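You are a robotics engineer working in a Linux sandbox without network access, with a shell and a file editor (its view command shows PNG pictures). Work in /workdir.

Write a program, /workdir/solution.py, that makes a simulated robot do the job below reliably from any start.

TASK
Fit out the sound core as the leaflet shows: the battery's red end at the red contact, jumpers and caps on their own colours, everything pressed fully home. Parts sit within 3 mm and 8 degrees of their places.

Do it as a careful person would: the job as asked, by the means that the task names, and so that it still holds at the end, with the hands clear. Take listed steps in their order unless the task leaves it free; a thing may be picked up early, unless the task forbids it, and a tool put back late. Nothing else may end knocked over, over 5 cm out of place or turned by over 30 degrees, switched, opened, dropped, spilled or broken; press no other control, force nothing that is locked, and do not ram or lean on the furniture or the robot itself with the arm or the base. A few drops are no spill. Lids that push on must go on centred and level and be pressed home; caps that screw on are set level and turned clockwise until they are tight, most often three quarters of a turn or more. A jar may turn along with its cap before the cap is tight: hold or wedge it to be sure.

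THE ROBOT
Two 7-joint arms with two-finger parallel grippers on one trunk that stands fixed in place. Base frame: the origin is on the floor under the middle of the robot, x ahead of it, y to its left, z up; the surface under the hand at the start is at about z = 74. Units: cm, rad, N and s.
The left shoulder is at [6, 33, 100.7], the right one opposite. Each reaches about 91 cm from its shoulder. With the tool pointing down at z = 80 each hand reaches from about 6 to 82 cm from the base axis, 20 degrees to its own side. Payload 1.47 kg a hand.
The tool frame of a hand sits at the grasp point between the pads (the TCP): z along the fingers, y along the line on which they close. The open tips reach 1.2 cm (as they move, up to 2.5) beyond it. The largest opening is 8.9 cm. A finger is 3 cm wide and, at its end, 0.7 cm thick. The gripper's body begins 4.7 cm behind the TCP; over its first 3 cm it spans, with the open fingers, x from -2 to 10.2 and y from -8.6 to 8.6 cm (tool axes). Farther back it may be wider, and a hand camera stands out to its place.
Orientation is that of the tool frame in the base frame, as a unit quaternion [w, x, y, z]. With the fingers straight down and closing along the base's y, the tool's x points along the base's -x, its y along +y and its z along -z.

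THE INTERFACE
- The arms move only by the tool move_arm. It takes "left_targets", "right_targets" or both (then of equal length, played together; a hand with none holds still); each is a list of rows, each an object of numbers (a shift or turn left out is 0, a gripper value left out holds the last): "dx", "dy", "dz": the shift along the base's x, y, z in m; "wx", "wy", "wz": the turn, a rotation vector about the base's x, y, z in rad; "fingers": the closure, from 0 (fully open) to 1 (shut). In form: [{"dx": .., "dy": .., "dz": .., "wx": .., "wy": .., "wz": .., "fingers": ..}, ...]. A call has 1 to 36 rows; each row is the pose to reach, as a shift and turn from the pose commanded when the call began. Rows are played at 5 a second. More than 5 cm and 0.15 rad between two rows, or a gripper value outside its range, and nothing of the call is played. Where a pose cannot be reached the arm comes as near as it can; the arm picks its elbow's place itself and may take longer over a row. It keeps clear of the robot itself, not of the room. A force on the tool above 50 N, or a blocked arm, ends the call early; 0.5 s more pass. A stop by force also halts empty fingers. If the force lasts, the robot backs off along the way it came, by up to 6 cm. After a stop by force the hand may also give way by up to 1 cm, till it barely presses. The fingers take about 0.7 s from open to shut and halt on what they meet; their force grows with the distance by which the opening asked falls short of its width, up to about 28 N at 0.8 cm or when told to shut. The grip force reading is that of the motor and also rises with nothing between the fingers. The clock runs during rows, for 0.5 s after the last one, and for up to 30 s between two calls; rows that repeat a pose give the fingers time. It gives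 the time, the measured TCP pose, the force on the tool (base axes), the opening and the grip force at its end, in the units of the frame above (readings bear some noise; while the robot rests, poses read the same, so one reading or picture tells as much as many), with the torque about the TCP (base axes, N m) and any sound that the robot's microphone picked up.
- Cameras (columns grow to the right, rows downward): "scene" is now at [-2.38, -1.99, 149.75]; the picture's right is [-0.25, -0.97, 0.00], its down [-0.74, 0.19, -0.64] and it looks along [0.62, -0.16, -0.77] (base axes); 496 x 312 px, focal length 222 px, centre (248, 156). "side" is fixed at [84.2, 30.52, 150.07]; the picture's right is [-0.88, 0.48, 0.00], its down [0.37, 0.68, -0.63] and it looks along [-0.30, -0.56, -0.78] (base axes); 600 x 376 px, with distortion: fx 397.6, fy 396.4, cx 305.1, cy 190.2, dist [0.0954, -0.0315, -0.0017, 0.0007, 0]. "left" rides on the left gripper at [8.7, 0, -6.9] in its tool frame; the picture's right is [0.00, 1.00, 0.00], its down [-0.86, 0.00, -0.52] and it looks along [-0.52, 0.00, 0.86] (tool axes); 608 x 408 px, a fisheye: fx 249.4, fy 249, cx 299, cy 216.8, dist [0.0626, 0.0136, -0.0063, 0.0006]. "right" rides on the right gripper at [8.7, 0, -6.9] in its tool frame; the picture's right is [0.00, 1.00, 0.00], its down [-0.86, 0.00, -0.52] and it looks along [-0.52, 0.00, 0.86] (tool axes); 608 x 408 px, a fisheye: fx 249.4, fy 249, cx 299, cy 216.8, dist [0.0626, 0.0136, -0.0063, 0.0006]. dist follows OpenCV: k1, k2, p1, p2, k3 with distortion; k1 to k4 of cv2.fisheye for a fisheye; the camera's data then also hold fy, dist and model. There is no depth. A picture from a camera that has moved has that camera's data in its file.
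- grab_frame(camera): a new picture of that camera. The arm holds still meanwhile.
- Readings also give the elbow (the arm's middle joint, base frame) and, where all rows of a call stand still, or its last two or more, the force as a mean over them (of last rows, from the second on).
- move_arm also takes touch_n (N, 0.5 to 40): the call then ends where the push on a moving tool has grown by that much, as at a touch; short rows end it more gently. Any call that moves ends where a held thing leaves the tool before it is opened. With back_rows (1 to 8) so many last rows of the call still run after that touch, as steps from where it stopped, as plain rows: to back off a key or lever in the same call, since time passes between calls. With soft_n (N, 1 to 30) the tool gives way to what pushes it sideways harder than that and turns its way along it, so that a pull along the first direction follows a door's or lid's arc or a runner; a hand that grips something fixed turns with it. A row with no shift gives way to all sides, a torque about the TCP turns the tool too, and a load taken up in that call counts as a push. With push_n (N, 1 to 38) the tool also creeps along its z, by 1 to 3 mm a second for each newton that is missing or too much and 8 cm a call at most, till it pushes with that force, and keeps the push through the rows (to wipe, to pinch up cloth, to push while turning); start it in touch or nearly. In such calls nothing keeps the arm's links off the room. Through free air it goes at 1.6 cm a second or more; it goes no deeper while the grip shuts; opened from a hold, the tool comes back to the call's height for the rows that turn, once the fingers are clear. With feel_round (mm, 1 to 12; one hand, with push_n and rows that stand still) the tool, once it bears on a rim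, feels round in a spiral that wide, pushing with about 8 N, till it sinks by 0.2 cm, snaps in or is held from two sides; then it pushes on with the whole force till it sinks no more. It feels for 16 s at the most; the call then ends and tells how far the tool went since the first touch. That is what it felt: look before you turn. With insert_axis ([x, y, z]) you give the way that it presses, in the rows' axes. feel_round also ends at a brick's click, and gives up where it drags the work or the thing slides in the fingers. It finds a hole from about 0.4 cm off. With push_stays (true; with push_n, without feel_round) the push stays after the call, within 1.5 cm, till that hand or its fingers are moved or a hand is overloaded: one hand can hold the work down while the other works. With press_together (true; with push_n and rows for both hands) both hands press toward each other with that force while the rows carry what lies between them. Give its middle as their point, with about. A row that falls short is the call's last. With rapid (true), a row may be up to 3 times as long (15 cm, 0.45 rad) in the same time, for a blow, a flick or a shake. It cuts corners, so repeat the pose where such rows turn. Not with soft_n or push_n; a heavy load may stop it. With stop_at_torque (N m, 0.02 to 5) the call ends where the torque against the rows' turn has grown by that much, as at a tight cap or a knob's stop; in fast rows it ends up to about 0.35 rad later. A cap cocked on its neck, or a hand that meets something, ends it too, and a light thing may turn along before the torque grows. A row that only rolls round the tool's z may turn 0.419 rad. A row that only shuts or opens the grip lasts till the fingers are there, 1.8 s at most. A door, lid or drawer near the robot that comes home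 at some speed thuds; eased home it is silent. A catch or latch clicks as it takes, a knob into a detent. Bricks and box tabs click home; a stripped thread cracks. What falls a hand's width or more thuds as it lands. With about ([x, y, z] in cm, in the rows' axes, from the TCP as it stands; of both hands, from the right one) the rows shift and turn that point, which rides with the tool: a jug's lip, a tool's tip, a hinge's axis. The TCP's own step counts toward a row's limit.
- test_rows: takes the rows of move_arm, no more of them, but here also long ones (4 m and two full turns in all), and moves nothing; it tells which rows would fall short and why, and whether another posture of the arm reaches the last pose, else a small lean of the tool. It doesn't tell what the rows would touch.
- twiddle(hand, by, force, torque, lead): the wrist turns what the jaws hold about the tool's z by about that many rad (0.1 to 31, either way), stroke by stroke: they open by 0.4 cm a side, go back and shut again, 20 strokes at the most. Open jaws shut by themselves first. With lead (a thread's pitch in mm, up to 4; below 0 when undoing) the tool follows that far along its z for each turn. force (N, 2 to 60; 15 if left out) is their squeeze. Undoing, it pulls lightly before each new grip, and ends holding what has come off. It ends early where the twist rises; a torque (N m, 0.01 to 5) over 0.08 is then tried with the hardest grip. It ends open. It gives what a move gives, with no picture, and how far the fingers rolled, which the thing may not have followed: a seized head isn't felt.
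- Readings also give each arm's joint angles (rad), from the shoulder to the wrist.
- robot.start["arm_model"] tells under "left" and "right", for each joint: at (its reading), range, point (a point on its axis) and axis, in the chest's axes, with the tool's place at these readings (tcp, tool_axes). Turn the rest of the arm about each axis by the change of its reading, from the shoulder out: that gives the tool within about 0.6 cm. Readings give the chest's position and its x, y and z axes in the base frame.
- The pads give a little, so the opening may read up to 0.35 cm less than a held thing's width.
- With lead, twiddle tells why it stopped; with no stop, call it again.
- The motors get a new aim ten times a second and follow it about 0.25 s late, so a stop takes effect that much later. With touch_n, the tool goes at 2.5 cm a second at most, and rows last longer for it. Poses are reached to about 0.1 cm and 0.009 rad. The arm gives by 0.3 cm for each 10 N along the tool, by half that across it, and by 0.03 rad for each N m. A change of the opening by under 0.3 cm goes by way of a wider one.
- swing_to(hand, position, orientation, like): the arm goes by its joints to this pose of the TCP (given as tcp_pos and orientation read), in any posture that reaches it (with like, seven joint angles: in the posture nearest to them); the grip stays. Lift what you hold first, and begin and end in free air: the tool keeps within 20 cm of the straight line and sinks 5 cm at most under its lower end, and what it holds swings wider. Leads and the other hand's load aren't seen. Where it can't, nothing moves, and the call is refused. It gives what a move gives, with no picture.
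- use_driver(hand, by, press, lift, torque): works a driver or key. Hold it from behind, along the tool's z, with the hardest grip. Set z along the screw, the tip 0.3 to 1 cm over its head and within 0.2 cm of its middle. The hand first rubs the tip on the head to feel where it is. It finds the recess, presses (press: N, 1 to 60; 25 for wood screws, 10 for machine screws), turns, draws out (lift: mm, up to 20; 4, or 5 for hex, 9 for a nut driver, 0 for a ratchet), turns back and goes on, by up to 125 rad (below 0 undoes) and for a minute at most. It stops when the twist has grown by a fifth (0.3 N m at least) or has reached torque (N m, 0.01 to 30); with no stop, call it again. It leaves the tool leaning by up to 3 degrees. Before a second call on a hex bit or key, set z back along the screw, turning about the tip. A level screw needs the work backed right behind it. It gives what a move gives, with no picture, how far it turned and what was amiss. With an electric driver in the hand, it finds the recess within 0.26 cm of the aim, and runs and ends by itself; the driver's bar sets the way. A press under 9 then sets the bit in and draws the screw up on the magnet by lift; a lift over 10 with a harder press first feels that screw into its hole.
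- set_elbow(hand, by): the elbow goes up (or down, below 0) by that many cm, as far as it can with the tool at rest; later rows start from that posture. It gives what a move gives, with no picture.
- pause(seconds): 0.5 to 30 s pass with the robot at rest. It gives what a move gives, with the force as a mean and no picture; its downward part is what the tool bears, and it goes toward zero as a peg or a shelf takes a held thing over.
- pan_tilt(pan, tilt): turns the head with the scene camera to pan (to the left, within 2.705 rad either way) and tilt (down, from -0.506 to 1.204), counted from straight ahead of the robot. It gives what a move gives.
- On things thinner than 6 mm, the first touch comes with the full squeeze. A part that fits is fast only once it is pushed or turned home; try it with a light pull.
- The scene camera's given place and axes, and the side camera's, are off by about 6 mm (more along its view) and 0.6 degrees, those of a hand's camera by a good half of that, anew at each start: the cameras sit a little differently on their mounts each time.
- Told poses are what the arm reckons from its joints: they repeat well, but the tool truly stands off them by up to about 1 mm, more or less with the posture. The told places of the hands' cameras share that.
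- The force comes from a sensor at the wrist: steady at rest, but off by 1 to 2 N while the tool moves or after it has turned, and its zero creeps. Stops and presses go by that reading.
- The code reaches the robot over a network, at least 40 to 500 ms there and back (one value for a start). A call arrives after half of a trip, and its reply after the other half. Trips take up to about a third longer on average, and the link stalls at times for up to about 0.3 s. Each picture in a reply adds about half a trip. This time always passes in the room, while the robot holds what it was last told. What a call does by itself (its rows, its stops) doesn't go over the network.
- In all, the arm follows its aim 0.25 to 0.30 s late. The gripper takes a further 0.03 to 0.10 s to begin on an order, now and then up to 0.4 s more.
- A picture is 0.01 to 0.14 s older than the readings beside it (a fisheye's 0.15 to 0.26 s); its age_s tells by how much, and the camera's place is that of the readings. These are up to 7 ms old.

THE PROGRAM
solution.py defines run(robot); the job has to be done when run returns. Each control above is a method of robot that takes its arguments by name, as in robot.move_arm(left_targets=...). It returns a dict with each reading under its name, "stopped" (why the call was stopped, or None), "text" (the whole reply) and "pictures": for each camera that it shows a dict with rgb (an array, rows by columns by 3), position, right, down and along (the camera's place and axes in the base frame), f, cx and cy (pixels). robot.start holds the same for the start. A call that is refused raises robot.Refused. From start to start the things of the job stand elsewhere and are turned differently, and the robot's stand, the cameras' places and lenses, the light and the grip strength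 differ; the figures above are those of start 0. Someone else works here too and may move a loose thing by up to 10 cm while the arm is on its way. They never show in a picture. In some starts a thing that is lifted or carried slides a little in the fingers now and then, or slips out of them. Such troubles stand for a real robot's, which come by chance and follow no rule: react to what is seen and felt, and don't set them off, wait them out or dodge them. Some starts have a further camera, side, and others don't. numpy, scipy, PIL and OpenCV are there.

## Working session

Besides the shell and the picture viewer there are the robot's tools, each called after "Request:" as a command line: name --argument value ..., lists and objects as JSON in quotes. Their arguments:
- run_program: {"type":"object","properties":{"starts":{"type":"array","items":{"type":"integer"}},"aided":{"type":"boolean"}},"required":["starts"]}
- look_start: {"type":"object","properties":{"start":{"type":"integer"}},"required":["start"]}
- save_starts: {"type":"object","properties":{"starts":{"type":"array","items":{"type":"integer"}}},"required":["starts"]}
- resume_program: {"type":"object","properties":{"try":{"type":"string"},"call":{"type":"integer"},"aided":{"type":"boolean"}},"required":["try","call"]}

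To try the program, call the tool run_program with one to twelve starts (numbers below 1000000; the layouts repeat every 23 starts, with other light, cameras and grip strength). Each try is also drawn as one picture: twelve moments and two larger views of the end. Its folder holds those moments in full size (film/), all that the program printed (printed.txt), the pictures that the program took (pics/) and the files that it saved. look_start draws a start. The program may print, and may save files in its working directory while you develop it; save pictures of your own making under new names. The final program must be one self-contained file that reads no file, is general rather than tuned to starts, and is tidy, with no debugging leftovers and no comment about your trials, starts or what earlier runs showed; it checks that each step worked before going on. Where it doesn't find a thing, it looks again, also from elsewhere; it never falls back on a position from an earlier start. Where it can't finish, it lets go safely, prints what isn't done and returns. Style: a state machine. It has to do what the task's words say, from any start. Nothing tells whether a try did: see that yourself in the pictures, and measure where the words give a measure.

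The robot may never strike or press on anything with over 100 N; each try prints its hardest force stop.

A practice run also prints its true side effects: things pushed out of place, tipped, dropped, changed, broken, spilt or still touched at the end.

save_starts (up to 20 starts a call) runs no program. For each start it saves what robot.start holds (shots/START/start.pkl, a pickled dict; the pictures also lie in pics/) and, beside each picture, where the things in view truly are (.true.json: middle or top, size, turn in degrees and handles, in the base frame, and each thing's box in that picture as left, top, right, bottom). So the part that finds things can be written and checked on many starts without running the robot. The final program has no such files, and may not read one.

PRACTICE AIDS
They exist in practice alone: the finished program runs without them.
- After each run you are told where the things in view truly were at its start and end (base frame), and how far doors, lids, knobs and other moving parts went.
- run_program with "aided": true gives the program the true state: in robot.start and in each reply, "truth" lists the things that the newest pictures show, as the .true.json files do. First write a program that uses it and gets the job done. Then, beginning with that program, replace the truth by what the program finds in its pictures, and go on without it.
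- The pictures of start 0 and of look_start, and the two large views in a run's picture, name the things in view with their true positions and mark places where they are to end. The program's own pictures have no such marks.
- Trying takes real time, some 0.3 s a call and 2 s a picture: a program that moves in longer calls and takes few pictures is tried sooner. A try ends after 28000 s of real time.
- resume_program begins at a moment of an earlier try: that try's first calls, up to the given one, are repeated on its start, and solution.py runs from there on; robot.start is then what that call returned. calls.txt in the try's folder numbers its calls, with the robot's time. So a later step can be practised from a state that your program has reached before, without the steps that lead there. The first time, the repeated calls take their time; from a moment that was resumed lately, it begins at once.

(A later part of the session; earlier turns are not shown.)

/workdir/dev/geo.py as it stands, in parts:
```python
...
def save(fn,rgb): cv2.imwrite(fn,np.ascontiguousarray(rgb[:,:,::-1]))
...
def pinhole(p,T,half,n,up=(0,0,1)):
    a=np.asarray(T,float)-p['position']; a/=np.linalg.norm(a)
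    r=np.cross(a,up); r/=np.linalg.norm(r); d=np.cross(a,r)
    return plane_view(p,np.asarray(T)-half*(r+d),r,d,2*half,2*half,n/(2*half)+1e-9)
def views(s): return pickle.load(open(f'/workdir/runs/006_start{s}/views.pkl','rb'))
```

View /workdir/pics/a.png

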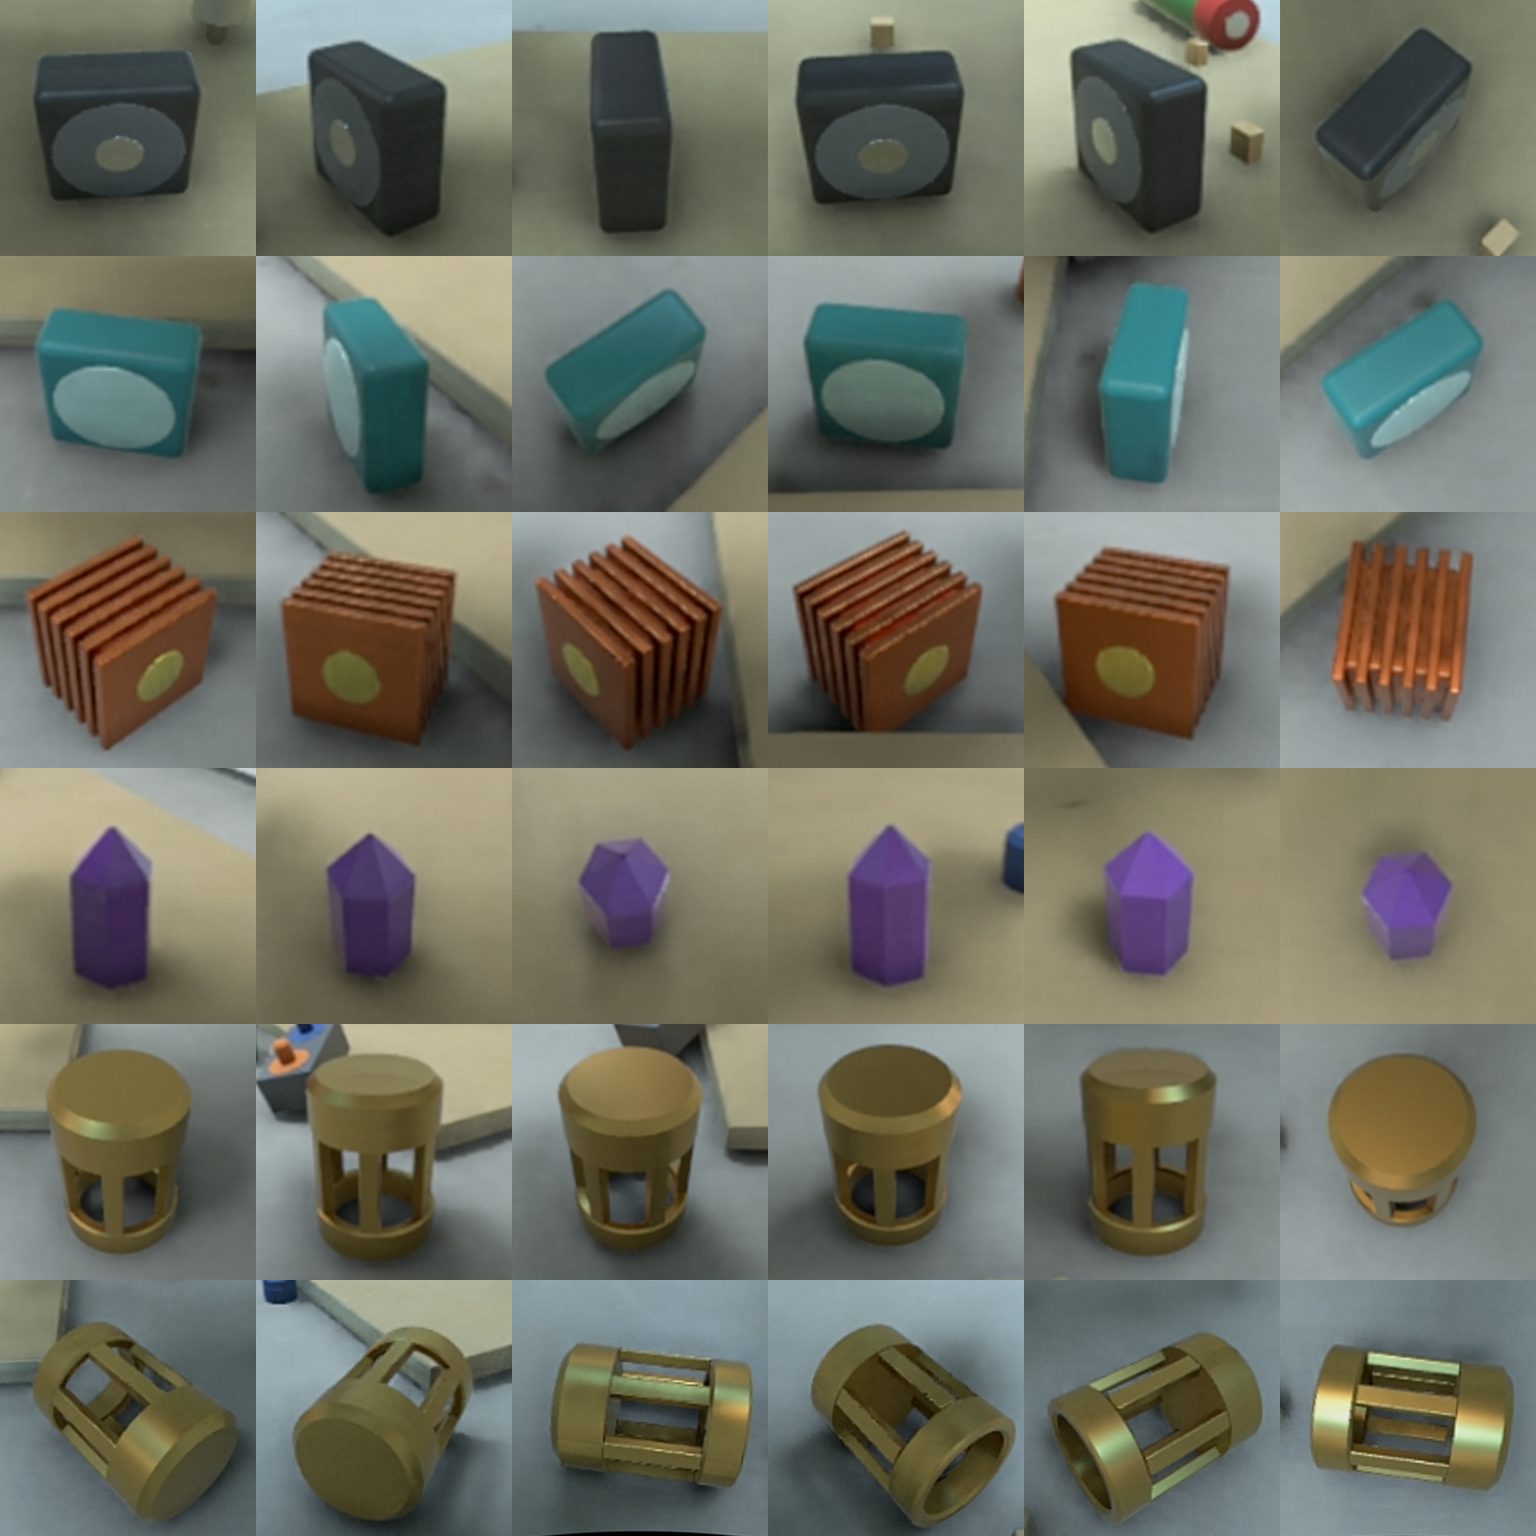

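View /workdir/pics/b.png

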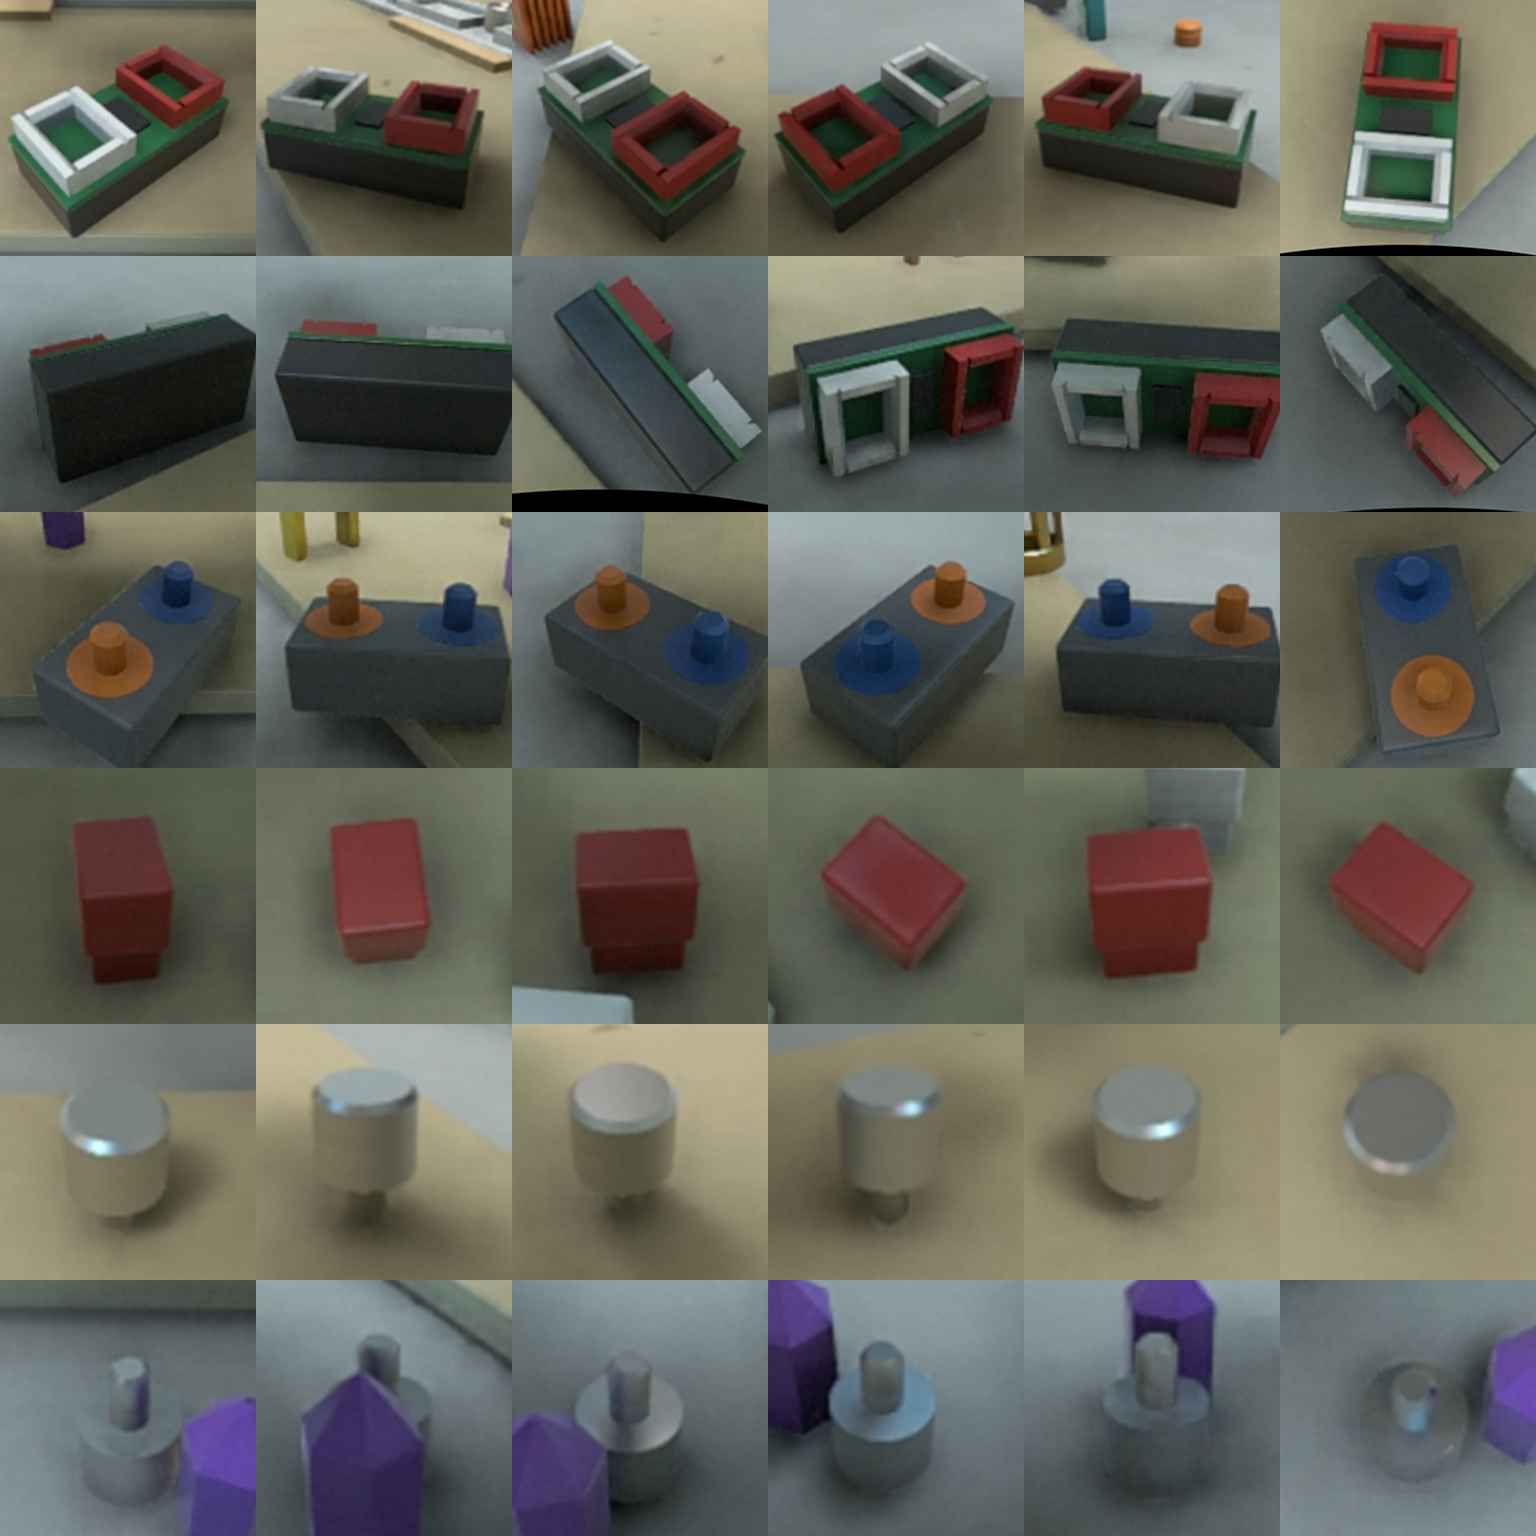

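View /workdir/pics/c.png

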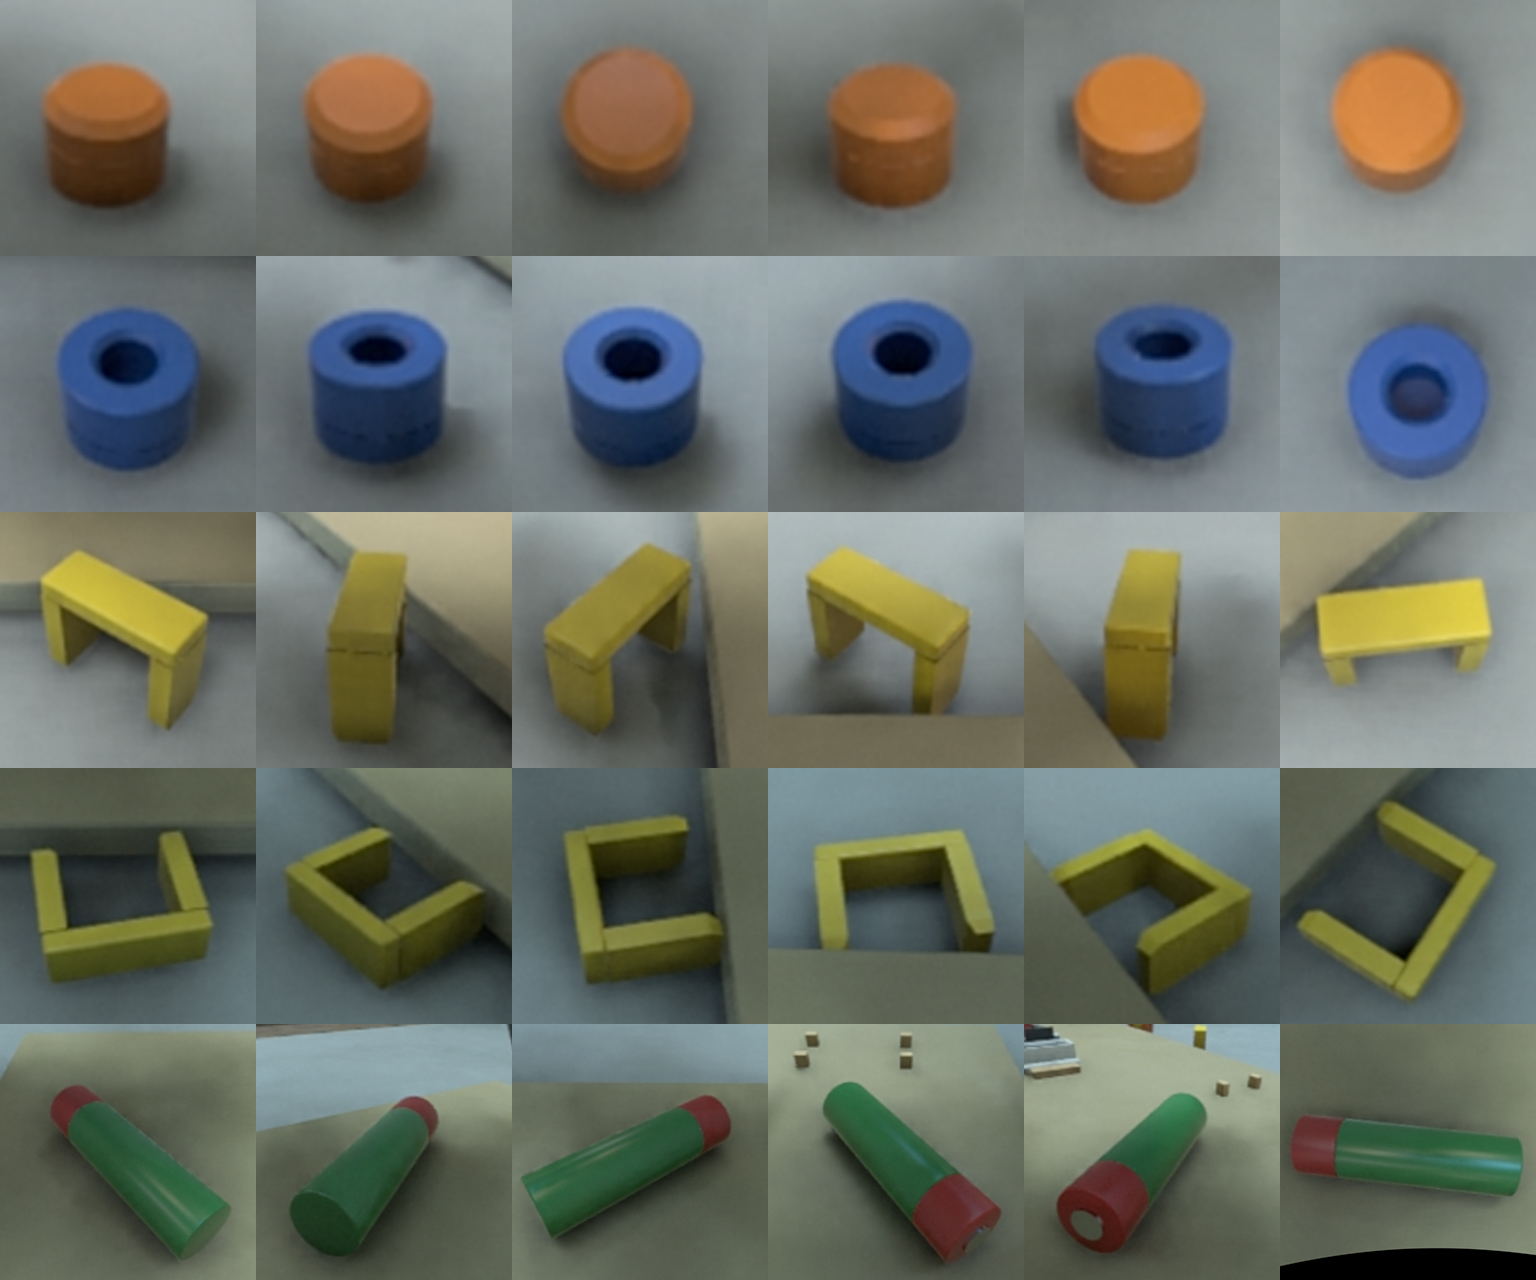

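```bash
cd /workdir; python3 - <<'E'
import sys,glob; sys.path.insert(0,'dev')
from geo import *
V=views(0)
rows=[]
for n,half in (('spine4',4),('spine3',4),('spine2',4),('spine0',4)):
    vs=[v for v in V if v['name']==n]; print(n,len(vs),[np.round(v['position']-v['centre'],1).tolist() for v in vs])
    idx=[0,1,len(vs)-3]
    rows.append(np.hstack([pinhole(vs[i],vs[i]['centre'],half,512)[64:-64] for i in idx]))
save('pics/a.png',np.vstack(rows))
E
```

```text
spine4 8 [[-6.1, -0.0, 5.9], [-3.2, 0.0, 9.0], [-4.2, -7.1, 4.7], [0.0, -6.1, 6.0], [2.2, -2.3, 8.9], [6.0, 0.0, 6.0], [-0.1, 6.0, 6.0], [-2.3, 2.2, 8.9]]
spine3 9 [[-6.0, -0.1, 6.0], [-3.2, -0.1, 8.8], [-4.2, -7.2, 4.8], [-0.1, -6.1, 6.1], [2.2, -2.3, 8.9], [6.0, 0.0, 5.9], [4.0, 7.1, 4.8], [-0.0, 6.0, 6.0], [-2.3, 2.2, 8.9]]
spine2 9 [[-6.0, -0.1, 6.0], [-3.2, 0.0, 8.9], [-4.1, -7.2, 4.7], [-0.1, -5.9, 6.0], [2.3, -2.3, 8.9], [6.0, -0.1, 6.0], [4.1, 7.1, 4.6], [-0.1, 6.0, 6.0], [-2.4, 2.2, 8.9]]
spine0 8 [[-6.0, -0.1, 6.0], [-4.1, -7.1, 4.7], [0.0, -6.0, 6.0], [2.3, -2.3, 8.9], [5.9, -0.0, 6.0], [4.1, 7.1, 4.7], [-0.0, 6.0, 6.0], [-2.4, 2.2, 8.9]]
```

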